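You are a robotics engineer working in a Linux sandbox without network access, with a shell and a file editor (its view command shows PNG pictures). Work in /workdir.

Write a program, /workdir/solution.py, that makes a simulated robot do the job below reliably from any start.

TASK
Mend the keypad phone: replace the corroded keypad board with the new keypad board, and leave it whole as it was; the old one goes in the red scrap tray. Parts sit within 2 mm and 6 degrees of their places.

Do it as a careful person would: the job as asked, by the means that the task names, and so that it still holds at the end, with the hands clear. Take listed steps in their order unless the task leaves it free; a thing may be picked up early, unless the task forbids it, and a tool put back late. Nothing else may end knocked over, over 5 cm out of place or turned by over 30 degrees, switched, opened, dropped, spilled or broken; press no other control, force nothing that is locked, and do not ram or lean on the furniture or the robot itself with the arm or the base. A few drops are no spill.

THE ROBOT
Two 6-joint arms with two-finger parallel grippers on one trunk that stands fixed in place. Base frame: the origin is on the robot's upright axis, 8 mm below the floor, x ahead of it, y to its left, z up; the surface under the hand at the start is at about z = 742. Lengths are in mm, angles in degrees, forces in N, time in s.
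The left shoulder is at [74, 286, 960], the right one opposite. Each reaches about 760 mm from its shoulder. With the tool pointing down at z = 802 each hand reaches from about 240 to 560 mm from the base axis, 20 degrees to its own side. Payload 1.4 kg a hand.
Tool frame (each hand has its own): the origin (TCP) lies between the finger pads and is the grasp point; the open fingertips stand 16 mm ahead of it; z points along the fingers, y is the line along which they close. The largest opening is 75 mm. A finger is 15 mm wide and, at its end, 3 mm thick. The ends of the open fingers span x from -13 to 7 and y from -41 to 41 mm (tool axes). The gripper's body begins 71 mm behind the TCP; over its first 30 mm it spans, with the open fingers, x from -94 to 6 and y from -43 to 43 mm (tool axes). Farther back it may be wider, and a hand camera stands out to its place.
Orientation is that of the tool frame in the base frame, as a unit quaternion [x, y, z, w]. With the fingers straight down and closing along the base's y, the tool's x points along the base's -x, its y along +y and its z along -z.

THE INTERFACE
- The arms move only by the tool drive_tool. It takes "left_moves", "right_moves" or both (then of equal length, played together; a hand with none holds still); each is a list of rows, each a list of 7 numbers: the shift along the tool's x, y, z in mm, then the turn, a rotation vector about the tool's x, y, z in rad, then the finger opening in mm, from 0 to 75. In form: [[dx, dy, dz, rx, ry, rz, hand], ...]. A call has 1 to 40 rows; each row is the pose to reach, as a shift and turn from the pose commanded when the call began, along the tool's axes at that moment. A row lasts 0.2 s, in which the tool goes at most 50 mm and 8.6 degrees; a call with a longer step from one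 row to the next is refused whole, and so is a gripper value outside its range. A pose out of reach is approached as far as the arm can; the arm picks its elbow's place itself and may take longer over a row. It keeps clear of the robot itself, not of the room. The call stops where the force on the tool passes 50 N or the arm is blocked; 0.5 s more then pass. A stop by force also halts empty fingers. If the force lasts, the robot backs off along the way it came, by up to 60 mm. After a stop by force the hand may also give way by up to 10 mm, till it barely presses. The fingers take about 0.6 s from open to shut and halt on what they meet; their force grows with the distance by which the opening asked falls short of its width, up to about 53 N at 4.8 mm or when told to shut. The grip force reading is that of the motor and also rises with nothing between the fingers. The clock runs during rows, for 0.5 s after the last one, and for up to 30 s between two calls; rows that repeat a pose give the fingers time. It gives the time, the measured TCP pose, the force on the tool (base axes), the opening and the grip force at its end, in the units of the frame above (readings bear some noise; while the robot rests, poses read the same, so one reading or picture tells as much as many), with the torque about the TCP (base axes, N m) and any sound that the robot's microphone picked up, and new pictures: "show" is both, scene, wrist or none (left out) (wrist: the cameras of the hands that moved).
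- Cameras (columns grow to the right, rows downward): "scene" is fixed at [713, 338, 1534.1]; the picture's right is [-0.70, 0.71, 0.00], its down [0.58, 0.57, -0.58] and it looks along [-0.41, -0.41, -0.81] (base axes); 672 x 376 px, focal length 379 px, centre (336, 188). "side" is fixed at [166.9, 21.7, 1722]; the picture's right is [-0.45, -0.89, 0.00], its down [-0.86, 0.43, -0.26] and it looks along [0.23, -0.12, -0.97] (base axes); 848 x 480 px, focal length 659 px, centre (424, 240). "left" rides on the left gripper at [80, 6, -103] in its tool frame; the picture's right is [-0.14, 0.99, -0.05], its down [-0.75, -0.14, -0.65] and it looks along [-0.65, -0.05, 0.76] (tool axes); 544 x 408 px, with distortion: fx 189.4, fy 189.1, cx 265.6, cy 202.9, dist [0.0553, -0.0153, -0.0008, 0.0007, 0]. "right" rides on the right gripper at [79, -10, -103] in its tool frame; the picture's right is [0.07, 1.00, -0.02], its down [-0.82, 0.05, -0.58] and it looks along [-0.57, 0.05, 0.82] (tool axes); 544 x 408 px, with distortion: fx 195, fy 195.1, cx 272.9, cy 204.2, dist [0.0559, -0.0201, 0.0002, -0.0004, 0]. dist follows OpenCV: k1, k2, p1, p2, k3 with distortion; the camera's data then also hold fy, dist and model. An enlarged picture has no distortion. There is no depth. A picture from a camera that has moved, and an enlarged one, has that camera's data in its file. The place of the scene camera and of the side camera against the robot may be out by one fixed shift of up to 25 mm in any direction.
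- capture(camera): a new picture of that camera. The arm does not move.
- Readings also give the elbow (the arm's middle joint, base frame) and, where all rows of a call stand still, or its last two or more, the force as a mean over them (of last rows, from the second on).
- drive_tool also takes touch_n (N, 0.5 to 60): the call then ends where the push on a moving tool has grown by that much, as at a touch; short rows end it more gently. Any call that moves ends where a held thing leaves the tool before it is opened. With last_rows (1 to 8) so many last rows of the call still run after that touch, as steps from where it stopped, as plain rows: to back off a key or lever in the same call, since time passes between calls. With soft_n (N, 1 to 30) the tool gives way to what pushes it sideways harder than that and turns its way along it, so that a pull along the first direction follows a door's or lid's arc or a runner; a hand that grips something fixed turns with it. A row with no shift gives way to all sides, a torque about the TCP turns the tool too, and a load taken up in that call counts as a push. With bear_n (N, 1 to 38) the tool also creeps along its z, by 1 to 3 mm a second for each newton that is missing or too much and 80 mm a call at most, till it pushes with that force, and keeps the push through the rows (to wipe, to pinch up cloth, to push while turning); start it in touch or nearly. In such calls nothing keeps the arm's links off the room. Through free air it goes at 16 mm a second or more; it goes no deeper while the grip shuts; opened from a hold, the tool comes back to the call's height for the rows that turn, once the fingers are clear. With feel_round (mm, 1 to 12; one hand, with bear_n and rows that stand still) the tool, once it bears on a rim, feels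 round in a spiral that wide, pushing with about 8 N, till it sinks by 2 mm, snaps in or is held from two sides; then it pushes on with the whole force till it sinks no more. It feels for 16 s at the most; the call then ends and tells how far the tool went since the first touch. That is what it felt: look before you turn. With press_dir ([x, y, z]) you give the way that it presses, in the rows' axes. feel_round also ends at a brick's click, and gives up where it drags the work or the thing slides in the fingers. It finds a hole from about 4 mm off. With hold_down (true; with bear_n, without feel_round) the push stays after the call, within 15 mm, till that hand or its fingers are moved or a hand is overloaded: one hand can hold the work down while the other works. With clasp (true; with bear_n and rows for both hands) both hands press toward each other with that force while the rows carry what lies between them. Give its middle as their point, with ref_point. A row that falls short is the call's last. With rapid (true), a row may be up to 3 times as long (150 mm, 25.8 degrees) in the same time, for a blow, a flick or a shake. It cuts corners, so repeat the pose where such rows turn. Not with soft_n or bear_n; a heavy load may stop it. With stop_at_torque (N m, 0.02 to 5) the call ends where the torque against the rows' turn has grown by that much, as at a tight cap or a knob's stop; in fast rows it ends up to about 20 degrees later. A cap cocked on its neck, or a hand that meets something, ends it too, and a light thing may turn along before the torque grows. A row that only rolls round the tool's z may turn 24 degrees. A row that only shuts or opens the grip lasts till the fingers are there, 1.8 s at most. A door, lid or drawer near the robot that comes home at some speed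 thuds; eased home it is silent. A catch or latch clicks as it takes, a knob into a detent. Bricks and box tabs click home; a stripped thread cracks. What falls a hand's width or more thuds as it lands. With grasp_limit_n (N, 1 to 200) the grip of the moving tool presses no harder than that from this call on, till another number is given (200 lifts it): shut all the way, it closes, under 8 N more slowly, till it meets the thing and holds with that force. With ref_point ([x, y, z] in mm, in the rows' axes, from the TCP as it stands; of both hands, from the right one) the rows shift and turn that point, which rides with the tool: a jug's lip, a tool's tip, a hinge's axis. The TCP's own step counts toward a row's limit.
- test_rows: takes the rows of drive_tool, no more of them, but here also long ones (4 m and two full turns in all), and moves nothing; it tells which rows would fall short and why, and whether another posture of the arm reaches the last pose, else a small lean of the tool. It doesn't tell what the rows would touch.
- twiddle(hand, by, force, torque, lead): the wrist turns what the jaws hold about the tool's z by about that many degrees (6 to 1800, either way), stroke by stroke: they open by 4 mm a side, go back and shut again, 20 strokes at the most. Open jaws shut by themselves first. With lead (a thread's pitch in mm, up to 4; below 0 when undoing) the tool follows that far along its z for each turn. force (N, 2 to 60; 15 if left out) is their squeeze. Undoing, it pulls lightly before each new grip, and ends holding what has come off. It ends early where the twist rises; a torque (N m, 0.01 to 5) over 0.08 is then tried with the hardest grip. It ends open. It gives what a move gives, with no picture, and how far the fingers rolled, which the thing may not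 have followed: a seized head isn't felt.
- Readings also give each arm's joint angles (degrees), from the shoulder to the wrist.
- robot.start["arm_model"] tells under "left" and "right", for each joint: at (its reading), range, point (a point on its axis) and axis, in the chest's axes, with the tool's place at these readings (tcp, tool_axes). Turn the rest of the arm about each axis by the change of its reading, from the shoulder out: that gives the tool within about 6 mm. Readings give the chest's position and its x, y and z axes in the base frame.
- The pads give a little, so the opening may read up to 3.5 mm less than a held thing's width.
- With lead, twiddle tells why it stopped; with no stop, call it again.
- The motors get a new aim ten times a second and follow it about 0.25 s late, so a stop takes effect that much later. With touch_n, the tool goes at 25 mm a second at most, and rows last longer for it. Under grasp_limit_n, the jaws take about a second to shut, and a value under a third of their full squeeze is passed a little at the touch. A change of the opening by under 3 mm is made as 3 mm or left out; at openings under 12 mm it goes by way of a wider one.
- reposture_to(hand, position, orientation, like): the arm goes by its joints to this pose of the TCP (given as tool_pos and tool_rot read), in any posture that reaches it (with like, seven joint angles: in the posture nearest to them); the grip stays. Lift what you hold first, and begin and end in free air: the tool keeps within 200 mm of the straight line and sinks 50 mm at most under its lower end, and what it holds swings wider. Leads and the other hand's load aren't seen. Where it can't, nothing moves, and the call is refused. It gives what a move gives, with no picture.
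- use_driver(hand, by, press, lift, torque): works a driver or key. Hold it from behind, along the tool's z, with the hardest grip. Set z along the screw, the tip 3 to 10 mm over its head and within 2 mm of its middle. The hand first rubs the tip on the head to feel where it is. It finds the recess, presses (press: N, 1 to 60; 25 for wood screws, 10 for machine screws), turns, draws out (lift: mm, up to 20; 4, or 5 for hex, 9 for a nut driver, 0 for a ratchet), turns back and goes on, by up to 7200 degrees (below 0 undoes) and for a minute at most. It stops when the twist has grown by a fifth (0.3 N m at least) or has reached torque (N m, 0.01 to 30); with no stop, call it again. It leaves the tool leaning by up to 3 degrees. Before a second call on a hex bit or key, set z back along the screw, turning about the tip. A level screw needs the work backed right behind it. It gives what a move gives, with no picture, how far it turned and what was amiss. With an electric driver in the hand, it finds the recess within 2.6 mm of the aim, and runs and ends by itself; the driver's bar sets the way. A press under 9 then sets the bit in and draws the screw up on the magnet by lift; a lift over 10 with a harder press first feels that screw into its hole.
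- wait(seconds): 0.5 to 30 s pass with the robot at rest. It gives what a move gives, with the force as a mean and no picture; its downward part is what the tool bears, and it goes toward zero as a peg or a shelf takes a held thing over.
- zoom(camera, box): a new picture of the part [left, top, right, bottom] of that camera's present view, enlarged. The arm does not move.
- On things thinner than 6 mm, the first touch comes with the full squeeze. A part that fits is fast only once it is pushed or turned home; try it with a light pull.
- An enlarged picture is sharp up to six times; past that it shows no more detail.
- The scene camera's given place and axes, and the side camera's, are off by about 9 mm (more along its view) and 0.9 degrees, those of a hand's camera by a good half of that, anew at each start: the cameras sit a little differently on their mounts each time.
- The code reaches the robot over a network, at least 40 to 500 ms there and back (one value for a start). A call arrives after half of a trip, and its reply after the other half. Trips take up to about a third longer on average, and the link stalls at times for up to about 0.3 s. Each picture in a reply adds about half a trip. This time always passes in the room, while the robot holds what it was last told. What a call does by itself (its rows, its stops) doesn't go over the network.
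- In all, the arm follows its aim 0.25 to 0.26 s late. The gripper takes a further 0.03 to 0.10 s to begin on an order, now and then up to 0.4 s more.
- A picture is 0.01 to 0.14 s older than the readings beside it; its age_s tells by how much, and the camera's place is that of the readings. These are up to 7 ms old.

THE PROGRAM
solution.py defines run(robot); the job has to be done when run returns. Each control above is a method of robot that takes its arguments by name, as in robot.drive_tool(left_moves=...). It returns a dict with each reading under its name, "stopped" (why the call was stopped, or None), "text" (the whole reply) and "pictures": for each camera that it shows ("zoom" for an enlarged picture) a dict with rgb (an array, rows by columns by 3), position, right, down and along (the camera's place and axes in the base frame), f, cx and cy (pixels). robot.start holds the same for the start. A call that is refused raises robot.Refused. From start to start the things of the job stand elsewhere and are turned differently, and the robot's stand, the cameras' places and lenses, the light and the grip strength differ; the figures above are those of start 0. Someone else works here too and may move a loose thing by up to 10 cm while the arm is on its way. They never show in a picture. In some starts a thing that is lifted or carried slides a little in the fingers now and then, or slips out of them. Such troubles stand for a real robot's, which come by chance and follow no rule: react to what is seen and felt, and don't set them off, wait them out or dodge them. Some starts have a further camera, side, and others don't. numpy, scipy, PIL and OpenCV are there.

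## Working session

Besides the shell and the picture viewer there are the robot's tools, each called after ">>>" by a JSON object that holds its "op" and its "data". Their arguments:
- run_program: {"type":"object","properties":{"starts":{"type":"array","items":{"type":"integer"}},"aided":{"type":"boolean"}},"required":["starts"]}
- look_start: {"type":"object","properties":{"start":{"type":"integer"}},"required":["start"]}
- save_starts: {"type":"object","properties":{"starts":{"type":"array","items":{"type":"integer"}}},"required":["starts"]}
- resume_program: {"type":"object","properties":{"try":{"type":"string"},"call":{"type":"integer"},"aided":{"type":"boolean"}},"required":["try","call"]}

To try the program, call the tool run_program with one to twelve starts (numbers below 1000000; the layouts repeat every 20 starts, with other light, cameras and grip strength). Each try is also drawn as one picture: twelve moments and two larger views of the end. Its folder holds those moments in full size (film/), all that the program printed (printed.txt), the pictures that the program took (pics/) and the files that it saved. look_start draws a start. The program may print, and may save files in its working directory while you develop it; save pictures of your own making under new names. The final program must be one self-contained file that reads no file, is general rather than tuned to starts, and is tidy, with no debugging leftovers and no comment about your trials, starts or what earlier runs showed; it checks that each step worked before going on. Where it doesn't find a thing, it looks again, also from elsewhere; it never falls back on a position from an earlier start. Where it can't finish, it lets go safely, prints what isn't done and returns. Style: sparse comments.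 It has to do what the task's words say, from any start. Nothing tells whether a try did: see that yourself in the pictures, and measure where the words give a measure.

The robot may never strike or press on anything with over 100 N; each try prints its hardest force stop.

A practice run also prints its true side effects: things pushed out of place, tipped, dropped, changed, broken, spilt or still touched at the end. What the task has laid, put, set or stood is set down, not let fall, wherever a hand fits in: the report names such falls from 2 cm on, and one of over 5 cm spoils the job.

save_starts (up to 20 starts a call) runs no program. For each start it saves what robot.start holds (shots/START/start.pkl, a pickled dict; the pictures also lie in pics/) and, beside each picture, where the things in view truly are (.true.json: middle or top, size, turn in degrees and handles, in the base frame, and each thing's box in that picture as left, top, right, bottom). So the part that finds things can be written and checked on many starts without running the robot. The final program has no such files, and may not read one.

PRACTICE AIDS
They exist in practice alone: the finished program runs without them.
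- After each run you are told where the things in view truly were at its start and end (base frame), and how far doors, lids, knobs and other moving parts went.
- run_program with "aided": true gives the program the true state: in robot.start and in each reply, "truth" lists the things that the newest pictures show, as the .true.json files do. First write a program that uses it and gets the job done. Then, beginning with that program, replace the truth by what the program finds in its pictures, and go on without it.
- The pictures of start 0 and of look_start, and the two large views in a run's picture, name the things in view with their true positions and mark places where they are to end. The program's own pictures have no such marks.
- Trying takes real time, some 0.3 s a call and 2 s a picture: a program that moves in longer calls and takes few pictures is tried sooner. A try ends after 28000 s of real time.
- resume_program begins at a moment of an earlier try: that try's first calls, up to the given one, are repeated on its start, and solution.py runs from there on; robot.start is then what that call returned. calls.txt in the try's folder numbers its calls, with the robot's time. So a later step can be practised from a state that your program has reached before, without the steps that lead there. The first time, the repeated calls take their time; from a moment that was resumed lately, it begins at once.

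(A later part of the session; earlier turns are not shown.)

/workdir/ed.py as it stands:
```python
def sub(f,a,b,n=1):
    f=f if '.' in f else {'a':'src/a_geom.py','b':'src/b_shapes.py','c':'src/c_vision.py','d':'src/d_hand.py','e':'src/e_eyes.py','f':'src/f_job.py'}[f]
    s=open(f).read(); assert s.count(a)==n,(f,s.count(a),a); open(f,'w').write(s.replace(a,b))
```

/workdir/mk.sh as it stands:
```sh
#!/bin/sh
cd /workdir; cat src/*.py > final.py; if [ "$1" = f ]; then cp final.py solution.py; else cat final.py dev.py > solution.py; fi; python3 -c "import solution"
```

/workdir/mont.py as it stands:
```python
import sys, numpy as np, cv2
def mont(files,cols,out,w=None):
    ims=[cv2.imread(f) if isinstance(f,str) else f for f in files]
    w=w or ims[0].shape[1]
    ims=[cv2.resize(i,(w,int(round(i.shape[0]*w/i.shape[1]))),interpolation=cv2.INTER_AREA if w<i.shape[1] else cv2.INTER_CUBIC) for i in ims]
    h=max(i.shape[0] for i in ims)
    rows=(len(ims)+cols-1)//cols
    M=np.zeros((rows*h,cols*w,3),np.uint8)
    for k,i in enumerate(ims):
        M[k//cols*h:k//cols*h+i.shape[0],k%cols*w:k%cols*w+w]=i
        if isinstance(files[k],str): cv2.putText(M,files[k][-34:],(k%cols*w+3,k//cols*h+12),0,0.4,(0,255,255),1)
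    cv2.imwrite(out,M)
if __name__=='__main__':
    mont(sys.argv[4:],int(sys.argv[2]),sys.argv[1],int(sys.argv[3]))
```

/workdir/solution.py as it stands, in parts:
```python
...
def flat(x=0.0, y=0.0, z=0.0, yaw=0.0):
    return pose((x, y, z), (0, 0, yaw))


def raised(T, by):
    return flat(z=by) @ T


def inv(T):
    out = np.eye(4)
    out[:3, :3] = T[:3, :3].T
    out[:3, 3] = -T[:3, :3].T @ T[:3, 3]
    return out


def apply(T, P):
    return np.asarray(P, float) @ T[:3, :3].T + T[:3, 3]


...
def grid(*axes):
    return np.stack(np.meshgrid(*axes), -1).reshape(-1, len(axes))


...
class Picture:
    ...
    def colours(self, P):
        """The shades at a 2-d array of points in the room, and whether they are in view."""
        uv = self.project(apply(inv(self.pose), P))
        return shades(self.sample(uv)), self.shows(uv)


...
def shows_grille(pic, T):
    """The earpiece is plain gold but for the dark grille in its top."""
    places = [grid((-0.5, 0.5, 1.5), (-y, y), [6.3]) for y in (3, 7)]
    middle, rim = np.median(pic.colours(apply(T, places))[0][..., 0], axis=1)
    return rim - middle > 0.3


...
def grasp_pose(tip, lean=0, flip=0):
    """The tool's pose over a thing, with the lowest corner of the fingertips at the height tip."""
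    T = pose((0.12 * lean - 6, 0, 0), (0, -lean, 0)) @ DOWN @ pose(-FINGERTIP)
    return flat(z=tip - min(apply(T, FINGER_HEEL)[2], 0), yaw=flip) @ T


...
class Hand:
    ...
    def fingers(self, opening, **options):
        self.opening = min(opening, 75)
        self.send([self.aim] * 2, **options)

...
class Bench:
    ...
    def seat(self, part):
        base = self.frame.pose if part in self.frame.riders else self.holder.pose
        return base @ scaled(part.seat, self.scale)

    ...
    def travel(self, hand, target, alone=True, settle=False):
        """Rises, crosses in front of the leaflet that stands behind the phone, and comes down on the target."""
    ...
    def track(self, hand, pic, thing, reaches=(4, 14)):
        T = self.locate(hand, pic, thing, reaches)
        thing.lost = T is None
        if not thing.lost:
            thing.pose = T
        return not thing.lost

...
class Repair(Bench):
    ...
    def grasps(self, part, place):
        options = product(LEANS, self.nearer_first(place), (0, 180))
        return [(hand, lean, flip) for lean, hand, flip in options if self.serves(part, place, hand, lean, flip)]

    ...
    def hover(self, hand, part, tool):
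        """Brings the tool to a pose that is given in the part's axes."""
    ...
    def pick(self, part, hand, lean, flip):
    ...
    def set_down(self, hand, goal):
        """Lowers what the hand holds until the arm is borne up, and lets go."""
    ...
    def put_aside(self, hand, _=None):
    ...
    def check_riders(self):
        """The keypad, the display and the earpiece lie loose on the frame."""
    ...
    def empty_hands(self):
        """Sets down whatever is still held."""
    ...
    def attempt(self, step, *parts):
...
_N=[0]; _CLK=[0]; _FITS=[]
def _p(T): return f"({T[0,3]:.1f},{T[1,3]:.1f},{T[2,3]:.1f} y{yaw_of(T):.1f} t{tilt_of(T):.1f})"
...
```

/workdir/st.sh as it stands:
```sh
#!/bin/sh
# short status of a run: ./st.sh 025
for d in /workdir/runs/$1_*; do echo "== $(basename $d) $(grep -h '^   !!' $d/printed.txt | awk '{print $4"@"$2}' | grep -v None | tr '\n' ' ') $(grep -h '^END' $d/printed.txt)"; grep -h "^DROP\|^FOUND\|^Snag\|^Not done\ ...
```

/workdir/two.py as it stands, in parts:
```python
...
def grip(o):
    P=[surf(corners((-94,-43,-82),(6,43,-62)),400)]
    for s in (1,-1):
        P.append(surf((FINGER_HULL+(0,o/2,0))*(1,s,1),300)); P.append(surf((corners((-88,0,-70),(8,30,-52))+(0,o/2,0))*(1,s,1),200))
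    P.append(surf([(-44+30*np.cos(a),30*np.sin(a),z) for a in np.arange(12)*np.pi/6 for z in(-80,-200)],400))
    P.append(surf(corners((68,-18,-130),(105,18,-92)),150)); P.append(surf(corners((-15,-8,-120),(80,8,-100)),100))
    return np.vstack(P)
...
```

View /workdir/view/a.png

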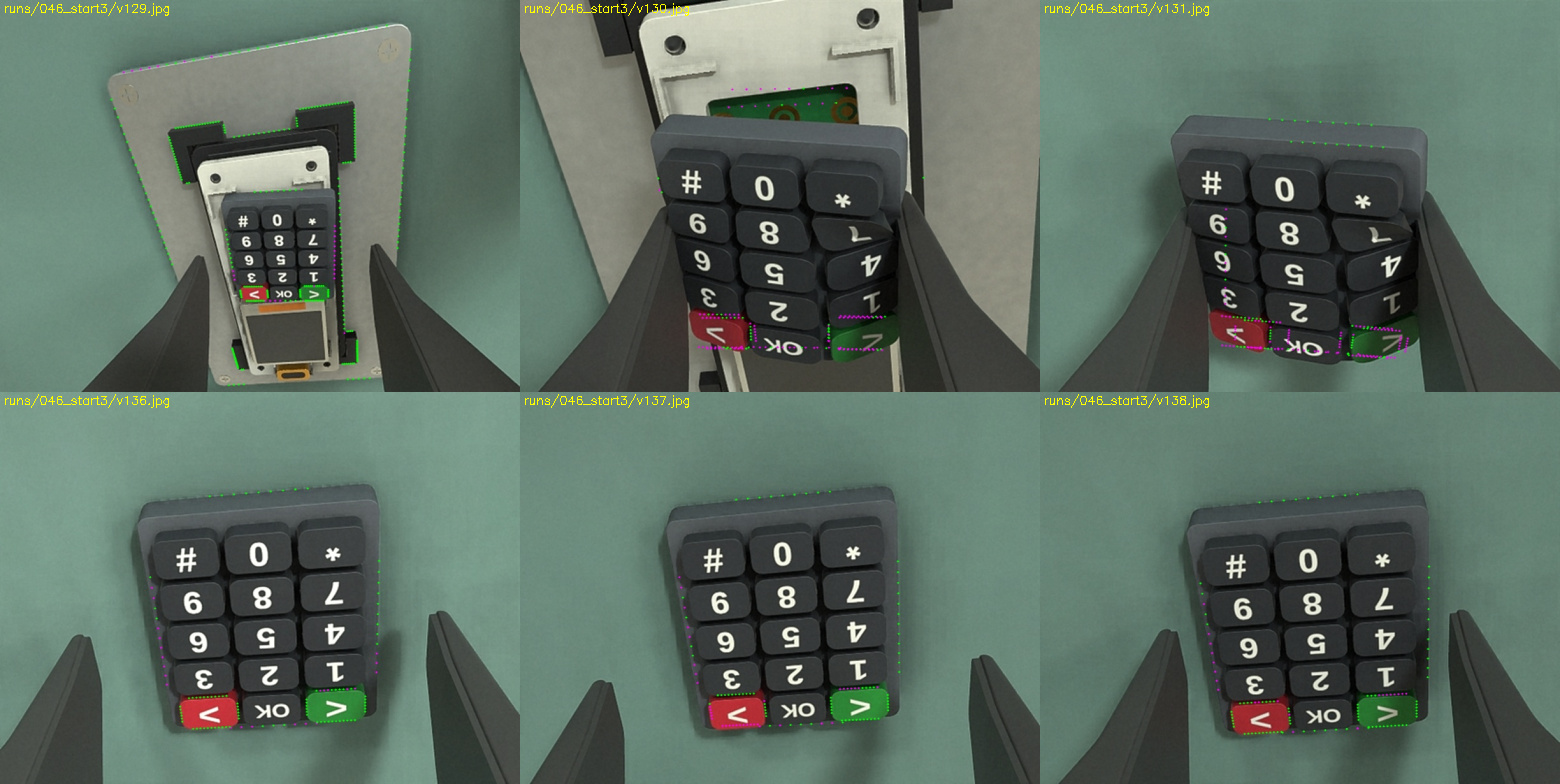

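```bash
cd /workdir; grep -n "DROP mid" runs/046_start*/printed.txt; awk '/DROP mid/{c++} c==1' runs/046_start1/printed.txt | grep -v "^    go" | cut -c1-150 | awk '!/ q 0\.[0-3]/' | head -40
```

```text
runs/046_start0/printed.txt:359:DROP mid frame (-70.6,65.1,32.2 y1.4 t4.4) t 612
runs/046_start1/printed.txt:551:DROP mid frame (-55.4,-61.0,29.7 y-0.8 t2.3) t 814
runs/046_start12/printed.txt:121:DROP mid frame (-31.2,31.2,29.8 y1.3 t1.3) t 199
runs/046_start19/printed.txt:155:DROP mid frame (-50.8,45.3,32.5 y-3.1 t4.1) t 252
runs/046_start3/printed.txt:491:DROP mid frame (-77.7,-101.5,36.4 y-2.8 t3.5) t 902
runs/046_start5/printed.txt:189:DROP mid frame (-104.8,139.4,31.1 y-0.5 t1.9) t 331
runs/046_start6/printed.txt:335:DROP mid frame (-24.5,54.8,30.8 y1.0 t3.8) t 612
runs/046_start8/printed.txt:242:DROP mid frame (-11.8,-28.4,32.0 y-3.4 t2.1) t 457
DROP mid frame (-55.4,-61.0,29.7 y-0.8 t2.3) t 814
Snag: let go.
> empty_hands t 814
   fingers 12.0 12.2
> install mid frame t 821
> search mid frame t 821
> spot right mid frame True t 824
   v102 r mid frame r 14 q 0.52 [ 22.4   4.2 -18.7  -0.1   0.2  -0.3] (509.7,248.0,722.4 y39.5 t0.2)
   v102 r mid frame r 4 q 0.52 [ 0.  0. -0.  0. -0. -0.] (509.8,248.0,722.4 y39.5 t0.2)
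   v105 r mid frame r 14 q 0.52 [ 21.3 -20.  -44.3 -10.9   1.2 -18. ] (412.2,20.8,702.9 y-0.4 t11.0)
> spot left mid frame False t 848
   v106 l mid frame r 14 q 0.55 [  5.8  -4.8 -16.    0.4  -0.7   0.6] (503.1,230.4,725.2 y39.3 t0.8)
   v106 l mid frame r 4 q 0.55 [ 0.  -0.  -0.1 -0.  -0.   0. ] (503.2,230.4,725.1 y39.3 t0.8)
> spot right mid frame False t 854
   v108 r mid frame r 14 q 0.48 [-11.2  -0.5  -2.   -1.3  -1.5  -1.4] (478.3,196.7,739.2 y37.3 t2.0)
   v108 r mid frame r 4 q 0.48 [-13.   -5.6   6.6   0.3   0.7   0.6] (471.1,184.4,745.6 y37.9 t1.3)
> spot left mid frame False t 861
   v110 l mid frame r 14 q 0.54 [  5.5  -4.4 -15.5   0.5  -0.6   0.6] (502.6,230.8,725.6 y39.2 t0.8)
   v110 l mid frame r 4 q 0.53 [ 0.  -0.1 -0.2  0.  -0.1  0.1] (502.7,230.7,725.4 y39.3 t0.9)
> spot right mid frame False t 869
> spot left mid frame False t 878
   v113 l mid frame r 14 q 0.57 [ 17.1   4.1 -18.6  -0.2  -0.   -0.2] (508.9,242.8,722.5 y39.0 t0.2)
   v113 l mid frame r 4 q 0.57 [-0.  0. -0.  0.  0. -0.] (508.9,242.8,722.5 y39.0 t0.2)
> spot left mid frame False t 882
   v115 l mid frame r 14 q 0.53 [ 19.    0.4 -16.5  -0.1   1.2   0.4] (509.9,238.7,724.6 y39.1 t1.2)
   v115 l mid frame r 4 q 0.53 [ 0.  0. -0.  0.  0. -0.] (509.9,238.7,724.6 y39.1 t1.2)
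> spot right mid frame False t 893
   v118 r mid frame r 14 q 0.41 [10.9 -8.7 -5.2 -1.6  0.1 -0.6] (507.0,223.7,736.0 y38.5 t1.6)
> spot right mid frame False t 897
   v121 r mid frame r 14 q 0.60 [ 29.3   9.  -21.5  -1.5  -1.9  -0.8] (511.6,253.9,719.6 y38.6 t2.4)
   v121 r mid frame r 4 q 0.64 [ 0.6  0.2 -0.5  0.2 -0.1 -0. ] (512.0,254.5,719.2 y38.5 t2.4)
FOUND mid frame (113.1,242.5,-24.0 y38.4 t2.4) v122
> pick mid frame left 30 0 t 897
Snag: the mid frame isn't where it was.
> empty_hands t 910
> install mid frame t 912
> search mid frame t 912
> spot left mid frame True t 918
   v124 l mid frame r 14 q 0.53 [  4.4  -6.7 -16.5   2.1  -1.6   1.1] (501.9,230.8,724.7 y40.3 t2.7)
   v124 l mid frame r 4 q 0.52 [ 0.1 -0.4 -0.9 -0.1 -0.7  0.2] (502.3,230.6,723.8 y40.5 t3.1)
```

```bash
cd /workdir && for s in 0 12 19 3 5 6 8; do awk '/DROP mid/{c++} c==1' runs/046_start$s/printed.txt | grep -m1 "^FOUND"; done; f=""; for s in 0 12 19 3 5 6 8; do v=$(awk '/DROP mid/{c++} c==1' runs/046_start$s/printed.txt | grep -m1 "^FOUND" | awk '{print $NF}'); f="$f runs/046_start$s/$v.jpg"; done; python3 mont.py view/a.png 4 400 runs/046_start1/v105.jpg $f
```

```text
FOUND mid frame (-78.3,102.9,-7.1 y1.1 t0.9) v077
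FOUND mid frame (-14.0,17.5,11.8 y-0.3 t0.6) v066
FOUND mid frame (3.2,1.5,-3.7 y-0.0 t2.4) v050
FOUND mid frame (-87.3,-95.8,-7.3 y0.3 t1.2) v105
FOUND mid frame (-81.5,115.8,6.6 y-13.5 t1.1) v044
FOUND mid frame (-15.5,67.1,-5.0 y0.2 t14.5) v074
FOUND mid frame (-25.8,-64.8,-3.0 y0.1 t15.1) v053
```

View /workdir/view/a.png

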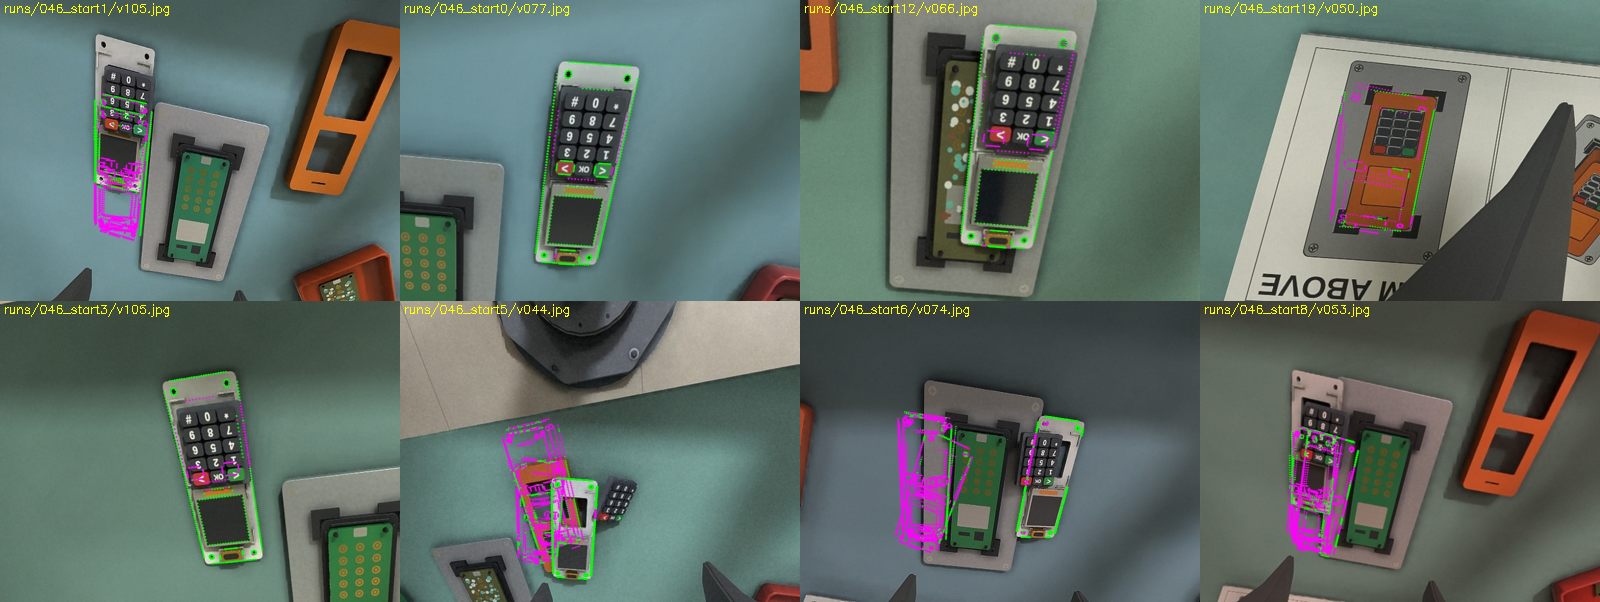

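```bash
cd /workdir && for d in runs/04[0-6]_* runs/03*_*; do awk -v d=$(basename $d) '/^> pick/{k=($3=="keypad"||$3=="display"||$3=="earpiece")?$3:""} k&&/^    go/{g=$0} k&&/ (keypad|display|earpiece) r /{v=$0} k&&/fingers 0 /{n=split(v,a,"("); print d,k,$3,"| part (" a[n],"|",substr(g,8,75); k=""}' $d/printed.txt 2>/dev/null; done | cut -c1-190 | head -40; grep -c . runs/046_start3/calls.txt; grep -n "grasp_limit_n" runs/046_start3/calls.txt | tail -6 | cut -c1-260
```

```text
046_start12 keypad 19.8 | part (350.8,-20.3,752.2 y-5.0 t0.0) | r (351.8,-20.4,771.2 y-5.0 t0.0) err [-0.   0.2  0.3] [ 0.  -0.2 -0. ] shor
046_start3 keypad 36.3 | part (383.2,99.1,747.5 y3.6 t0.0) | l (384.2,99.2,766.5 y3.6 t0.0) err [ 0.4 -1.2 -0.2] [ 0.2 -0.3 -0. ] short 
046_start3 keypad 22.5 | part (413.4,-14.2,723.7 y1.5 t0.0) | l (414.4,-14.2,742.7 y1.5 t0.0) err [1.6 1.3 0.1] [ 0.1 -0.2  0.1] short 0.
046_start3 keypad 22.5 | part (415.8,-23.7,723.7 y-3.7 t0.0) | l (416.8,-23.8,742.7 y-3.6 t0.0) err [-1.2  0.9  0.2] [-0.2  0.2 -0. ] shor
046_start3 keypad 32.4 | part (404.1,-38.1,723.7 y-6.7 t0.0) | l (405.1,-38.2,742.7 y-6.7 t0.0) err [-1.4 -0.6 -0.1] [-0.1  0.   0. ] shor
046_start3 keypad 0.0 | part (403.0,-40.4,723.7 y-6.2 t0.0) | l (403.6,-40.2,742.7 y-5.3 t0.0) err [-0.8  0.7 -0.1] [-0.1  0.1  0.1] shor
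046_start6 keypad 34.6 | part (307.6,-52.8,764.5 y11.0 t0.0) | r (308.6,-52.6,783.5 y11.0 t0.0) err [-0.7  0.  -0.7] [ 0.1 -0.  -0. ] shor
046_start6 keypad 36.7 | part (298.9,-317.0,741.5 y10.1 t0.0) | r (299.9,-316.8,760.5 y10.1 t0.0) err [-0.3  0.8 -0.4] [-0.1  0.   0.1] sho
046_start6 keypad 36.9 | part (297.1,-314.0,741.5 y10.4 t0.0) | r (298.1,-313.8,760.5 y10.4 t0.0) err [ 0.5  0.3 -0.3] [-0.1 -0.   0. ] sho
046_start6 keypad 36.7 | part (295.4,-313.2,741.5 y8.8 t0.0) | r (296.4,-313.1,760.5 y8.8 t0.0) err [-0.5 -0.3  0.2] [-0.   0.  -0.1] shor
046_start6 keypad 35.6 | part (294.8,-313.5,741.5 y8.1 t0.0) | r (295.8,-313.3,760.5 y8.1 t0.0) err [ 0.2 -0.1  0.3] [ 0.  -0.1 -0.1] shor
046_start6 keypad 35.4 | part (294.4,-313.1,741.5 y8.7 t0.0) | r (295.4,-312.9,760.5 y8.7 t0.0) err [0.7 0.5 0.4] [-0.1 -0.1 -0.1] short 0
046_start6 keypad 32.9 | part (294.2,-313.1,741.5 y8.8 t0.0) | r (295.2,-313.0,760.5 y8.8 t0.0) err [ 0.3  0.6 -0.3] [-0.   0.2 -0.1] shor
046_start6 keypad 36.9 | part (293.5,-308.7,741.5 y5.4 t0.0) | r (294.5,-308.6,760.5 y5.4 t0.0) err [0.4 0.4 0. ] [-0.   0.   0.3] short 0
562
```

```bash
cd /workdir && cat > e_.py <<'EOF'
from ed import sub
sub('e','''DARK, (-23, 3.4), 3, 8, 6)''','''DARK, (-23, 3.4), -1, 8, 6)''')
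sub('e','''DARK, (22.4, 3.4), 3, 8, 8)''','''DARK, (22.4, 3.4), -1, 8, 8)''')
sub('e','''        if hand.held:
            if not self.track(hand, pic, hand.held):''','''        if hand.held and hand.held is not self.keypad:  # the soft keypad loses its shape in a grip
            if not self.track(hand, pic, hand.held):''')
sub('e','''        if thing is self.earpiece and not shows_grille(pic, T):
            return False
''','''        if thing is self.earpiece and not shows_grille(pic, T) or thing is self.frame and not shows_window(pic, T):
            return False
''')
sub('e','''shifts = product((0, -20, 20), range''','''shifts = product((0, -20, 20, -40, 40), range''')
sub('c','''def behind_box(''','''def shows_window(pic, T):
    """The frame's ends are much paler than the place of its display."""
    places = [grid(xs, (-11.5, 11.5), [3.4]) for xs in ((-53, -50, 50, 53), (18, 22, 26, 30))]
    ends, window = np.median(pic.colours(apply(T, places))[0][..., 0], axis=1)
    return ends - window > 0.2


def behind_box(''')
sub('f','''        self.hover(hand, part, raised(touch, 22))
        hand.fingers(part.size[1] - 13)
''','''        self.hover(hand, part, grasp_pose(42, lean, flip))
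        hand.fingers(39 if part is self.cover else 20)
''')
sub('f','''        hand.held, hand.grip = part, inv(hand.tool) @ part.pose
''','''        hand.held, hand.grip = part, inv(hand.tool) @ part.pose
        if part is self.keypad:
            hand.grip[1, 3] = 0
''')
sub('f','''        if abs(hand.width - part.size[1] * self.scale + 0.5) > 2:''','''        if abs(hand.width - part.size[1] * self.scale + 0.5) > (3.5 if part is self.keypad else 2):''')
EOF
python3 e_.py && ./mk.sh && cat > rider.py <<'EOF'

# ---- practice only: displace the small parts, then let check_riders put them back
_rng=np.random.default_rng()
def _scatter(s):
    s.check_riders()
    for r,table in ((s.keypad,False),(s.keypad,True),(s.display,_rng.random()<.5)):
        try:
            g=s.grasps(r,r.pose)[0]; s.pick(r,*g); h=g[0]
            if table: s.put_aside(h)
            else:
                goal=s.seat(r)@flat(_rng.uniform(-4,1.5)*(1 if r is s.keypad else -.6),_rng.choice([-1,1])*_rng.uniform(3,9),1.5,_rng.uniform(-7,7))
                s.travel(h,raised(goal,12)@inv(h.grip),settle=True); s.set_down(h,goal)
        except Trouble as t:
            print('Snag (harness)',t); s.empty_hands()
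        print('DROP',r.name,_p(inv(s.seat(r))@r.pose),'t',round(_CLK[0]))
        s.attempt(s.check_riders)
        print('FOUND back',r.name,_p(inv(s.seat(r))@r.pose),'v%03d'%_N[0],'t',round(_CLK[0]))
def _mend(s):
    s.attempt(s.survey); s.attempt(s.take_off,s.cover); s.moves_left=14; _scatter(s); s.attempt(s.install,s.cover); s.attempt(s.press_cover); print('The phone ok')
Repair.mend=_mend
EOF
cat rider.py >> solution.py
```

```text
(no output)
```

>>> {"op": "run_program", "data": {"starts": [0,3,6,12], "aided": true}}

```text
start 0: the program ran to its end; ended at 342 s after 153 calls; force stops 0; side effects: the hand isn't clear of kp cover; picture: runs/047_start0/film.png
truly, at the start (base frame, mm): new keypad board middle [394.0, -358.0, 752.0], turned 97.0 degrees; grey rubber keypad middle [374.0, -99.0, 772.0], turned -101.0 degrees; small phone display middle [420.0, -108.0, 770.0], turned -101.0 degrees; black back shell middle [398.0, -104.0, 759.0], turned -101.0 degrees; orange front cover middle [398.0, -104.0, 766.0], turned -101.0 degrees; scrap top [499.0, 174.0, 746.0], turned -106.0 degrees; narrow board rest middle [389.0, -360.0, 746.0], turned -90.0 degrees; red scrap tray middle [499.0, 174.0, 755.0], turned -106.0 degrees; leaflet middle [632.0, -152.0, 877.0], turned -102.0 degrees
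truly, at the end (base frame, mm): new keypad board middle [394.0, -358.0, 752.0], turned 97.0 degrees; grey rubber keypad middle [375.0, -100.0, 772.0], turned -101.0 degrees; small phone display middle [420.0, -109.0, 770.0], turned -102.0 degrees; black back shell middle [398.0, -104.0, 759.0], turned -101.0 degrees; orange front cover middle [398.0, -104.0, 766.0], turned -101.0 degrees; scrap top [499.0, 174.0, 746.0], turned -106.0 degrees; leaflet middle [632.0, -152.0, 877.0], turned -102.0 degrees; narrow board rest middle [389.0, -360.0, 746.0], turned -90.0 degrees; red scrap tray middle [499.0, 174.0, 755.0], turned -106.0 degrees

     in holder front cover [-0.1  0.   0.2 -0.   0.1 -0.1] [0.1 0.3]
The phone ok
END t 342 cpu 6
=================================================================================================================================================================================================================================================================================================================================================================================================================================================================================================================================================================================================================================================================================================================================================================================================================================================================================================================================================================================================================================================================================================================================================================================================================================================================================================================================================================================================================================================================================================================================================================================================================================================================================================================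===============================================================================================================================================================================================================================================================================================================================================================================================================================================================================================================================================================================================================================================================================================================================================================================

start 3: the program ran to its end; ended at 437 s after 165 calls; force stops 0; side effects: the hand isn't clear of kp cover; picture: runs/047_start3/film.png
truly, at the start (base frame, mm): new keypad board middle [573.0, -173.0, 741.0], turned 90.0 degrees; grey rubber keypad middle [386.0, 85.0, 760.0], turned -85.0 degrees; small phone display middle [432.0, 89.0, 759.0], turned -85.0 degrees; black back shell middle [410.0, 87.0, 748.0], turned -85.0 degrees; orange front cover middle [410.0, 87.0, 755.0], turned -85.0 degrees; scrap top [501.0, 401.0, 736.0], turned -107.0 degrees; red scrap tray middle [501.0, 401.0, 744.0], turned -107.0 degrees; narrow board rest middle [569.0, -178.0, 736.0], turned -90.0 degrees; leaflet middle [680.0, 105.0, 865.0], turned -76.0 degrees
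truly, at the end (base frame, mm): new keypad board middle [573.0, -173.0, 741.0], turned 90.0 degrees; grey rubber keypad middle [387.0, 86.0, 760.0], turned -85.0 degrees; small phone display middle [432.0, 89.0, 759.0], turned -85.0 degrees; black back shell middle [410.0, 87.0, 748.0], turned -85.0 degrees; orange front cover middle [410.0, 87.0, 755.0], turned -85.0 degrees; scrap top [501.0, 401.0, 736.0], turned -107.0 degrees; leaflet middle [680.0, 105.0, 865.0], turned -76.0 degrees; narrow board rest middle [569.0, -178.0, 736.0], turned -90.0 degrees; red scrap tray middle [501.0, 401.0, 744.0], turned -107.0 degrees; privacy film pack middle [219.0, -612.0, 640.0], turned 5.0 degrees; screen glass pack middle [217.0, -643.0, 640.0], turned 4.0 degrees; earpiece pack middle [212.0, -675.0, 629.0], turned 5.0 degrees; privacy film pack middle [234.0, -701.0, 635.0], turned 4.0 degrees; lens guard pack middle [231.0, -730.0, 633.0], turned 5.0 degrees

     in holder front cover [-0.1  0.1  0.1 -0.2  0.   0.4] [0.6 0.3]
The phone ok
END t 437 cpu 6
============================================================================================================================================================================================================================================================================================================================================================================================================================================================================================================================================================================================================================================================================================================================================================================================================================================================================================================================================================================================================================================================================================================================================================================================================================================================================================================================================================================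====================================================================================================================================================================================================================================================================================================================================================================================================================================================================================================================================================================================================================================================================================================================================================================================================================================================================================================================================================================================================================================================================================================================

start 6: the program ran to its end; ended at 1268 s after 843 calls; force stops 0; side effects: none; picture: runs/047_start6/film.png
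truly, at the start (base frame, mm): new keypad board middle [479.0, -320.0, 752.0], turned 113.0 degrees; grey rubber keypad middle [299.0, -40.0, 770.0], turned -96.0 degrees; small phone display middle [342.0, -45.0, 768.0], turned -96.0 degrees; black back shell middle [321.0, -43.0, 759.0], turned -96.0 degrees; orange front cover middle [321.0, -43.0, 765.0], turned -96.0 degrees; scrap top [452.0, 287.0, 747.0], turned -102.0 degrees; narrow board rest middle [475.0, -318.0, 747.0], turned -93.0 degrees; leaflet middle [577.0, -57.0, 872.0], turned -102.0 degrees; red scrap tray middle [452.0, 287.0, 755.0], turned -102.0 degrees
truly, at the end (base frame, mm): new keypad board middle [479.0, -320.0, 752.0], turned 113.0 degrees; white mid frame middle [321.0, -43.0, 765.0], turned -96.0 degrees; grey rubber keypad middle [279.0, -93.0, 754.0], turned 73.0 degrees; small phone display middle [342.0, -45.0, 768.0], turned -96.0 degrees; gold earpiece middle [368.0, -48.0, 768.0], turned -96.0 degrees; black back shell middle [321.0, -43.0, 759.0], turned -96.0 degrees; orange front cover middle [282.0, 65.0, 752.0], turned -96.0 degrees; corroded keypad board middle [321.0, -43.0, 760.0], turned -96.0 degrees; scrap top [452.0, 287.0, 747.0], turned -102.0 degrees; leaflet middle [577.0, -57.0, 872.0], turned -102.0 degrees; red scrap tray middle [452.0, 287.0, 755.0], turned -102.0 degrees; narrow board rest middle [475.0, -318.0, 747.0], turned -93.0 degrees; coiled cable middle [417.0, 711.0, 914.0]; bottom right small parts cabinet drawer middle [573.0, 670.0, 937.0], slid to 0.0 (shut 0.0, open 125.0)
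truly, parts that move: bottom right small parts cabinet drawer slides from 0 (shut) to 125 (open) mm: 0 at the start, 0 to 0 on the way, 0 at the end; third right small parts cabinet drawer slides from 0 (shut) to 125 (open) mm: 0 at the start, 0 to 0 on the way, 0 at the end
rt.name} isn't where it was")
<run_path>.Trouble: the keypad isn't where it was

END t 1268 cpu 87
=======================================================================================================================================================================================================================================================================================================================================================================================================================================================================================================================================================================================================================================================================================================================================================================================================================================================================================================================================================================================================================================================================================================================================================================================================================================================================================================================================================================================================================================================================================================================================================================================================================================================================================================================================================================================================================================================================================================================================================================================================================================================================================================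=========================================================================================================================================================================================================================================================================================================================================================================================

start 12: the program ran to its end; ended at 548 s after 222 calls; force stops 0; side effects: the hand isn't clear of kp cover; picture: runs/047_start12/film.png
truly, at the start (base frame, mm): new keypad board middle [484.0, -292.0, 740.0], turned -101.0 degrees; grey rubber keypad middle [352.0, -21.0, 758.0], turned -96.0 degrees; small phone display middle [396.0, -25.0, 757.0], turned -96.0 degrees; black back shell middle [374.0, -23.0, 747.0], turned -96.0 degrees; orange front cover middle [374.0, -23.0, 753.0], turned -96.0 degrees; scrap top [431.0, 319.0, 734.0], turned -113.0 degrees; narrow board rest middle [486.0, -293.0, 734.0], turned -76.0 degrees; leaflet middle [613.0, -21.0, 858.0], turned -100.0 degrees; red scrap tray middle [431.0, 319.0, 742.0], turned -113.0 degrees
truly, at the end (base frame, mm): new keypad board middle [484.0, -292.0, 740.0], turned -101.0 degrees; white mid frame middle [375.0, -23.0, 753.0], turned -96.0 degrees; grey rubber keypad middle [351.0, -20.0, 758.0], turned -97.0 degrees; small phone display middle [396.0, -26.0, 757.0], turned -96.0 degrees; black back shell middle [375.0, -23.0, 746.0], turned -96.0 degrees; orange front cover middle [375.0, -23.0, 753.0], turned -96.0 degrees; scrap top [431.0, 319.0, 734.0], turned -113.0 degrees; leaflet middle [613.0, -21.0, 858.0], turned -100.0 degrees; red scrap tray middle [431.0, 319.0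, 742.0], turned -113.0 degrees; narrow board rest middle [486.0, -293.0, 734.0], turned -76.0 degrees; coiled cable middle [413.0, 679.0, 901.0]

     in holder front cover [ 0.2  0.   0.  -0.4 -0.1 -0.1] [0.3 0.3]
The phone ok
END t 548 cpu 8
===========================================================================================================================================================================================================================================================================================================================================================================================================================================================================================================================================================================================================================================================================================================================================================================================================================================================================================================================================================================================================================================================================================================================================================================================================================================================================================================================================================================================================================================================================================================================================================================================================================================================================================================================================================================================================================================================================================================================================================================================================================================================================================================================================================================================================================================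=====================================================================================================================================================================================================================================================
```

```bash
cd /workdir && ./st.sh 047 | head -70; awk '/> pick keypad/{c++} c>=1' runs/047_start6/printed.txt | cut -c1-150 | head -60
```

```text
== 047_start0 pop@113 snap@331  END t 342 cpu 6
      1 Snag (harness) the grip on the keypad is 44.8 mm wide
      1 DROP keypad (0.1,-0.2,-0.1 y0.5 t0.1) t 202
      1 FOUND back keypad (0.1,0.1,-0.2 y0.3 t0.2) v029 t 206
      1 Snag (harness) the grip on the keypad is 45.1 mm wide
      1 DROP keypad (0.2,0.2,-0.2 y0.4 t0.2) t 229
      1 FOUND back keypad (0.3,-0.1,-0.1 y0.3 t0.2) v032 t 233
      1 Snag (harness) the grip on the display is 45.1 mm wide
      1 DROP display (0.0,-0.1,-0.0 y-0.4 t0.2) t 259
      1 FOUND back display (0.1,0.4,-0.0 y-0.2 t0.2) v035 t 262
      1 The phone ok
== 047_start12 pop@115 snap@117 pop@119 snap@538  END t 548 cpu 8
      1 DROP keypad (1.5,-4.8,-0.1 y5.5 t0.3) t 230
      1 Snag: the grip on the keypad is 31.8 mm wide.
      1 FOUND back keypad (-0.2,-0.3,-0.1 y1.1 t0.3) v040 t 311
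      1 Snag (harness) the grip on the keypad is 43.5 mm wide
      1 DROP keypad (-0.1,-0.3,-0.1 y1.0 t0.3) t 338
      1 FOUND back keypad (-0.6,-0.5,-0.1 y0.6 t0.3) v043 t 342
      1 DROP display (2.9,8.2,0.2 y-0.6 t0.3) t 390
      1 FOUND back display (-0.3,-0.4,0.1 y-0.0 t0.3) v058 t 452
      1 The phone ok
== 047_start3 pop@135 snap@427  END t 437 cpu 6
      1 Snag (harness) the grip on the keypad is 43.9 mm wide
      1 DROP keypad (0.4,0.3,-0.0 y0.3 t0.1) t 235
      1 FOUND back keypad (0.4,0.4,-0.1 y0.3 t0.1) v030 t 239
      1 Snag (harness) the grip on the keypad is 43.9 mm wide
      1 DROP keypad (0.4,0.7,-0.0 y0.2 t0.1) t 275
      1 FOUND back keypad (0.6,0.6,-0.0 y0.2 t0.2) v033 t 279
      1 Snag (harness) the grip on the display is 43.8 mm wide
      1 DROP display (-0.1,0.0,0.0 y0.1 t0.2) t 305
      1 FOUND back display (-0.0,0.5,-0.0 y-0.0 t0.1) v036 t 309
      1 The phone ok
== 047_start6 pop@119  END t 1268 cpu 87
      1 Snag (harness) the grip on the keypad is 42.0 mm wide
      1 DROP keypad (-0.2,-0.1,0.1 y-0.8 t0.0) t 219
      1 FOUND back keypad (-0.3,-0.5,0.2 y-0.5 t0.1) v030 t 223
      1 DROP keypad (3.3,-103.9,-22.9 y-1.4 t0.1) t 273
      1 Snag: the grip on the keypad is 42.0 mm wide.
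      1 Snag: the grip on the keypad is 42.1 mm wide.
      1 Snag: the grip on the keypad is 43.8 mm wide.
      1 Snag: the grip on the keypad is 43.9 mm wide.
      5 Snag: the keypad isn't where it was.
      1 CRASH Tb (most recent call last):
> pick keypad right 0 0 t 189
    go r (310.4,-48.4,809.0 y-6.9 t0.0) err [ 0.8 -0.2  0.6] [ 0.  -0.1  0. ] short 0.6 F [ 0.1  1.2 -0.4] se e101
   v028 r phone holder r 4 q 0.99 [ 0.7  0.1  0.4  0.   0.  -0.1] (332.4,-50.3,749.9 y-6.3 t0.0)
   v028 r keypad r 4 q 0.74 [-0.1  0.   0.   0.   0.   0.2] (309.3,-48.2,764.5 y-6.8 t0.0)
     in holder keypad [-0.3 -0.2  0.1  0.   0.  -0.4] [0.6 0.2]
    go r (310.3,-48.4,785.5 y-6.8 t0.0) err [ 0.6  0.3 -0.9] [-0.1 -0.  -0.1] short -0.9 F [-0.4 -0.9  0.1] se e102
   v029 r phone holder r 4 q 0.99 [-1.3  0.7 -0.3 -0.   0.   0.1] (330.4,-49.6,749.2 y-6.2 t0.0)
   v029 r keypad r 4 q 0.72 [ 0.2  0.   0.   0.   0.  -0.4] (309.5,-48.2,764.5 y-7.2 t0.0)
     in holder keypad [-0.2 -0.1  0.1  0.   0.  -0.8] [0.6 0.2]
    go r (310.5,-48.3,779.5 y-7.2 t0.0) err [0.3 0.3 0.8] [-0.  -0.   0.2] short 0.8 F [-1.4 -0.1  0.2] se e103
    go r (310.5,-48.3,779.5 y-7.2 t0.0) err [-0.1 -0.7  0.6] [ 0.1 -0.  -0.1] short 0.6 F [0.4 0.4 0. ] se e103
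   fingers 0 42.0
Snag (harness) the grip on the keypad is 42.0 mm wide
> empty_hands t 210
   fingers 54.0 54.0
    go r (310.4,-48.1,811.5 y-7.1 t0.1) err [ 0.9  0.3 -0.1] [-0.1 -0.1 -0.1] short -0.1 F [1.2 1.  0. ] se e100
DROP keypad (-0.2,-0.1,0.1 y-0.8 t0.0) t 219
    go r (332.6,-50.7,812.1 y-6.4 t0.0) err [-0.9 -0.7 -0.2] [0.1 0.2 0.1] short -0.1 F [-1.8 -0.6  0. ] se e95
   v030 r phone holder r 4 q 0.99 [ 0.2 -1.1  0.1 -0.1  0.1 -0. ] (331.8,-51.5,749.6 y-6.3 t0.1)
   v030 r mid frame r 4 q 0.94 [ 0.1  0.3 -0.1 -0.  -0.  -0.3] (331.7,-50.3,761.1 y-6.7 t0.1)
     in holder mid frame [ 0.   0.1 -0.2 -0.1 -0.  -0.4] [0.5 0.3]
> install keypad t 223
> install display t 223
> install earpiece t 223
FOUND back keypad (-0.3,-0.5,0.2 y-0.5 t0.1) v030 t 223
> pick keypad right 0 0 t 223
    go r (310.5,-48.3,809.0 y-7.2 t0.0) err [ 0.7  0.9 -0. ] [-0.3 -0.3  0. ] short -0.1 F [0.4 1.3 0.8] se e101
   v031 r phone holder r 4 q 0.99 [ 0.9  0.9  0.2  0.1 -0.2 -0. ] (332.7,-49.6,749.7 y-6.3 t0.2)
   v031 r keypad r 4 q 0.74 [-0.1  0.1 -0.1  0.   0.  -0.5] (309.4,-48.1,764.5 y-7.6 t0.0)
     in holder keypad [-0.4 -0.4  0.2  0.1  0.  -0.9] [1.  0.2]
    go r (310.4,-48.2,785.5 y-7.6 t0.0) err [-0.4 -0.7 -0.5] [0.1 0.  0.2] short -0.5 F [-0.5 -2.   0.5] se e102
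   v032 r phone holder r 4 q 0.99 [-0.6  0.2 -0.1  0.   0.1 -0. ] (331.1,-50.1,749.4 y-6.3 t0.1)
   v032 r keypad r 4 q 0.68 [ 0.2  0.   0.   0.   0.  -0.5] (309.6,-48.1,764.5 y-8.1 t0.0)
     in holder keypad [-0.2 -0.4  0.2  0.1  0.  -1.4] [1.1 0.2]
    go r (310.6,-48.2,779.5 y-8.1 t0.0) err [-0.8  0.4  0.6] [-0.   0.1 -0.2] short 0.6 F [-2.2 -1.1  1.4] se e103
   fingers 0 36.9
    go r (310.8,-47.8,788.5 y-8.0 t0.3) err [-0.  -1.   0.7] [-0.1  0.1 -0.1] short 0.7 F [ 0.4  0.1 -0.7] shto e102
    go r (310.8,-48.8,792.7 y-7.9 t0.5) err [ 0.2  0.  -0.1] [ 0.   0.  -0.1] short -0.1 F [-0.7 -0.4  0.4] se e102
     in holder keypad [ 0.1 -0.9 12.1  0.1  0.2 -1.2] [ 1.4 12.2]
> put_on_table right (300.3,-152.6,741.5 y-7.9 t0.0) t 248
    go r (301.5,-152.8,775.7 y-7.8 t0.3) err [-0.2 -0.5 -0.3] [-0.1  0.2 -0. ] short -0.2 F [-0.1  0.  -1. ] se e122
    go r (301.5,-152.8,755.7 y-7.8 t0.3) err [1.3 2.  1.7] [-0.3 -0.5  0. ] short 1.7 F [-0.7  0.3  0.1] seto e122
    go r (301.5,-152.8,751.7 y-7.8 t0.3) err [1.6 1.7 5.5] [-0.4 -0.3  0. ] short 5.5 F [0.  0.5 3.9] seto e122
    go r (301.5,-152.8,756.1 y-7.8 t0.3) err [0.7 1.  1.2] [-0.2 -0.1  0.1] short 1.2 F [-0.8 -0.6  0.3] tose e122
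   fingers 48.9 48.8
    go r (303.5,-148.6,811.5 y-8.1 t1.2) err [0.6 0.7 0.4] [-0.1 -0.3  0.2] short 0.3 F [-0.4  0.  -0.7] se e119
   v033 r keypad r 4 q 0.53 [-0.1  0.1  0.3 -0.2  0.1 -0. ] (301.0,-151.4,741.5 y-8.0 t0.0)
   v033 r keypad r 14 q 0.52 [-0.1  0.1  0.3 -0.2  0.1 -0. ] (301.0,-151.4,741.5 y-8.1 t0.0)
DROP keypad (3.3,-103.9,-22.9 y-1.4 t0.1) t 273
    go r (332.7,-50.4,812.1 y-6.7 t0.0) err [-1.1 -1.  -0.7] [0.4 0.  0.1] short -0.7 F [-2.1 -2.3 -0.4] se e95
   v034 r phone holder r 4 q 0.99 [-1.  -0.7 -0.3 -0.1  0.   0.1] (330.6,-51.0,749.3 y-6.1 t0.1)
   v034 r mid frame r 4 q 0.88 [ 0.2  0.3 -0.1 -0.1 -0.   0.5] (331.9,-50.1,761.0 y-6.2 t0.1)
     in holder mid frame [ 0.2  0.3 -0.3 -0.1 -0.   0.1] [0.5 0.4]
> install keypad t 279
> pick keypad right 0 0 t 279
    go r (302.0,-151.5,786.0 y-8.0 t0.0) err [0.  0.8 0.2] [-0.4  0.2 -0.1] short 0.2 F [-1.4 -0.3 -0.4] se e121
   v035 r keypad r 4 q 0.59 [ 0.8  0.3  0.   0.   0.  -0.4] (301.9,-151.2,741.5 y-8.5 t0.0)
   v035 r keypad r 14 q 0.59 [ 0.8  0.3  0.   0.   0.  -0.5] (301.9,-151.2,741.5 y-8.5 t0.0)
    go r (302.8,-151.4,762.5 y-8.5 t0.0) err [-0.2  0.3  0.2] [0.1 0.  0. ] short 0.2 F [-1.3 -0.1  0.9] se e122
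   v036 r keypad r 4 q 0.58 [-0.3  0.2  0.   0.   0.  -0. ] (301.6,-151.0,741.5 y-8.5 t0.0)
```

```bash
cd /workdir && awk '/> pick keypad/{c++} c>=3' runs/047_start6/printed.txt | grep -v "mid frame\|phone holder\|empty_h\|install" | cut -c1-130 | sed -n 6,62p;  python3 mont.py view/a.png 4 400 runs/047_start6/v0{36,38,39,41,42,44,45,47}.jpg
```

```text
   v036 r keypad r 4 q 0.58 [-0.3  0.2  0.   0.   0.  -0. ] (301.6,-151.0,741.5 y-8.5 t0.0)
   v036 r keypad r 14 q 0.58 [-0.3  0.2  0.   0.   0.  -0. ] (301.6,-151.0,741.5 y-8.5 t0.0)
    go r (302.6,-151.2,756.5 y-8.5 t0.0) err [2.  1.2 1.2] [-0.3  0.   0. ] short 1.2 F [-1.1 -0.4  2. ] seto e122
   fingers 0 36.9
    go r (304.3,-150.1,792.7 y-8.5 t0.3) err [ 0.4  0.7 -0.1] [-0.1  0.  -0.1] short -0.1 F [ 0.  -1.3  1.1] se e120
> put_in_phone right (310.0,-47.7,764.2 y-6.2 t0.1) t 301
    go r (312.5,-48.0,792.4 y-6.2 t0.2) err [-0.3 -0.7  0.5] [ 0.3 -0.  -0.1] short 0.5 F [-1.6 -1.8  0.5] se e101
     in holder keypad [-0.9 -1.  12.2 -0.3  0.   0.3] [ 1.5 12.4]
    go r (312.5,-48.0,786.4 y-6.2 t0.2) err [-0.2 -0.3  0.4] [-0.   0.1 -0.3] short 0.4 F [-2.2 -1.1  0. ] se e102
     in holder keypad [-0.1 -0.5  6.7  0.   0.   0.1] [0.6 6.7]
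    go r (312.5,-48.0,779.4 y-6.2 t0.2) err [1.5 0.7 1.7] [-0.4 -0.2  0.3] short 1.7 F [-0.1 -0.3  0.4] shto e102
     in holder keypad [ 1.2  0.8  0.5  0.3 -0.1 -0. ] [1.4 0.6]
   fingers 48.9 48.9
    go r (313.7,-46.9,811.5 y-6.1 t0.6) err [ 0.2  0.  -0.8] [-0.  -0.   0.1] short -0.7 F [-0.3 -0.3  0.3] se e100
   v040 r keypad r 4 q 0.74 [ 1.9 -2.2 -0.3 -0.1  0.1 -0.8] (313.0,-49.4,764.4 y-7.1 t0.0)
     in holder keypad [ 3.1 -1.4  0.2  0.1  0.  -0.9] [3.8 0.2]
> pick keypad right 0 0 t 323
    go r (314.0,-49.5,808.9 y-7.1 t0.0) err [ 0.3  0.4 -0.5] [-0.1 -0.1 -0. ] short -0.6 F [ 0.  -0.3 -0.3] se e100
   v041 r keypad r 4 q 0.74 [-0.   0.   0.   0.   0.  -0.1] (313.0,-49.4,764.4 y-7.1 t0.0)
     in holder keypad [ 3.1 -1.3  0.2  0.1  0.  -0.9] [3.8 0.2]
    go r (314.0,-49.5,785.4 y-7.1 t0.0) err [ 0.1 -0.3  0.1] [ 0.1 -0.1 -0.1] short 0.1 F [1.1 0.4 0. ] se e102
   v042 r keypad r 4 q 0.74 [0.1 0.  0.  0.  0.  0.3] (313.0,-49.4,764.4 y-6.8 t0.0)
     in holder keypad [ 3.2 -1.3  0.2  0.1  0.  -0.6] [3.7 0.2]
    go r (314.0,-49.5,779.4 y-6.8 t0.0) err [1.5 0.6 0.9] [-0.1 -0.1  0.2] short 0.9 F [ 0.8  0.  -0.8] seto e102
   fingers 0 42.0
Snag: the grip on the keypad is 42.0 mm wide.
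   fingers 54.0 54.0
    go r (316.5,-48.3,811.5 y-6.8 t0.5) err [0.4 0.4 0.4] [-0.1  0.  -0.1] short 0.4 F [-0.2  0.3 -0.4] se e100
    go r (332.9,-50.2,812.0 y-6.2 t0.0) err [-0.5 -1.1 -1. ] [0.1 0.1 0.3] short -1.0 F [-0.3 -0.8 -0.1] se e96
> pick keypad right 0 0 t 352
    go r (314.0,-49.5,808.9 y-6.8 t0.0) err [0.4 0.5 0.1] [-0.1 -0.1  0.1] short 0.1 F [-1.6 -0.8  0.5] se e100
   v044 r keypad r 4 q 0.74 [-0.   0.4  0.1  0.   0.  -0.6] (313.1,-48.9,764.4 y-7.4 t0.0)
     in holder keypad [ 3.  -0.8  0.2 -0.   0.  -0.7] [3.5 0.2]
    go r (314.0,-49.1,785.4 y-7.4 t0.0) err [-0.3 -0.5 -0. ] [ 0.1  0.1 -0. ] short -0.0 F [ 0.   1.3 -1.2] se e102
   v045 r keypad r 4 q 0.68 [0.1 0.  0.  0.  0.  0.2] (313.1,-48.9,764.4 y-7.2 t0.0)
     in holder keypad [ 3.1 -0.8  0.2 -0.   0.  -0.6] [3.4 0.2]
    go r (314.1,-49.0,778.4 y-7.2 t0.0) err [-0.  -0.2 -0.7] [ 0.1  0.1 -0.2] short -0.7 F [-0.3  0.2 -0.5] seto e102
   fingers 0 42.1
Snag: the grip on the keypad is 42.1 mm wide.
   fingers 54.1 54.1
    go r (314.1,-48.7,811.5 y-7.1 t0.1) err [0.1 0.9 0.4] [-0. -0.  0.] short 0.4 F [-1.3 -0.5 -0.4] se e99
    go r (333.0,-50.4,812.0 y-6.7 t0.0) err [ 0.3 -0.5  0.4] [ 0.1  0.  -0.2] short 0.4 F [ 1.  -0.1  0.7] se e95
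> slide keypad  t 380
    go r (314.1,-49.0,822.4 y-7.2 t0.0) err [0.1 0.5 0.6] [-0.  -0.1  0.2] short 0.6 F [-1.7 -0.8  0.2] se e99
   v047 r keypad r 4 q 0.74 [-0.2 -0.   0.1  0.   0.  -0.1] (312.9,-48.9,764.5 y-7.3 t0.0)
     in holder keypad [ 2.9 -0.6  0.1 -0.  -0.  -0.8] [3.3 0.1]
   fingers 20 21.2
    go r (250.4,-112.5,780.0 y-7.3 t0.0) err [ 0.8  4.3 -1.1] [-0.7  0.4  0.5] short -1.0 F [ 1.2  1.2 -0.5] to e127
    go r (251.2,-108.2,803.9 y-7.8 t0.8) err [ 0.2  0.3 -0.8] [-0.2  0.   0.1] short -0.8 F [-0.4 -0.8 -0.7] se e125
   v048 r keypad r 4 q 0.03 [  7.7  -0.8 -14.8  -0.7  -0.4   1.4] (257.5,-109.4,741.5 y-6.4 t0.0)
   v048 r keypad r 14 q 0.03 [  7.7  -0.8 -14.8  -0.7  -0.4   1.4] (257.5,-109.4,741.5 y-6.4 t0.0)
> search keypad t 404
    go r (256.0,-107.9,927.5 y-6.3 t0.0) err [-1.3 -0.3 -4.7] [0.3 1.1 0.6] short -4.6 F [-0.2 -0.6 -2.1]  e108
> spot right keypad True t 408
   v049 r keypad r 14 q 0.31 [ 0.9 -7.  -6.   0.   0.  -0.1] (274.0,75.0,741.5 y173.6 t0.0)
   v049 r keypad r 14 q 0.24 [ 4.5  2.5 -6.   0.   0.   2.9] (276.1,63.3,741.5 y-93.4 t0.0)
   v049 r keypad r 14 q 0.20 [11.1  6.8 -6.   0.   0.  -0. ] (285.9,73.6,741.5 y-6.4 t0.0)
```

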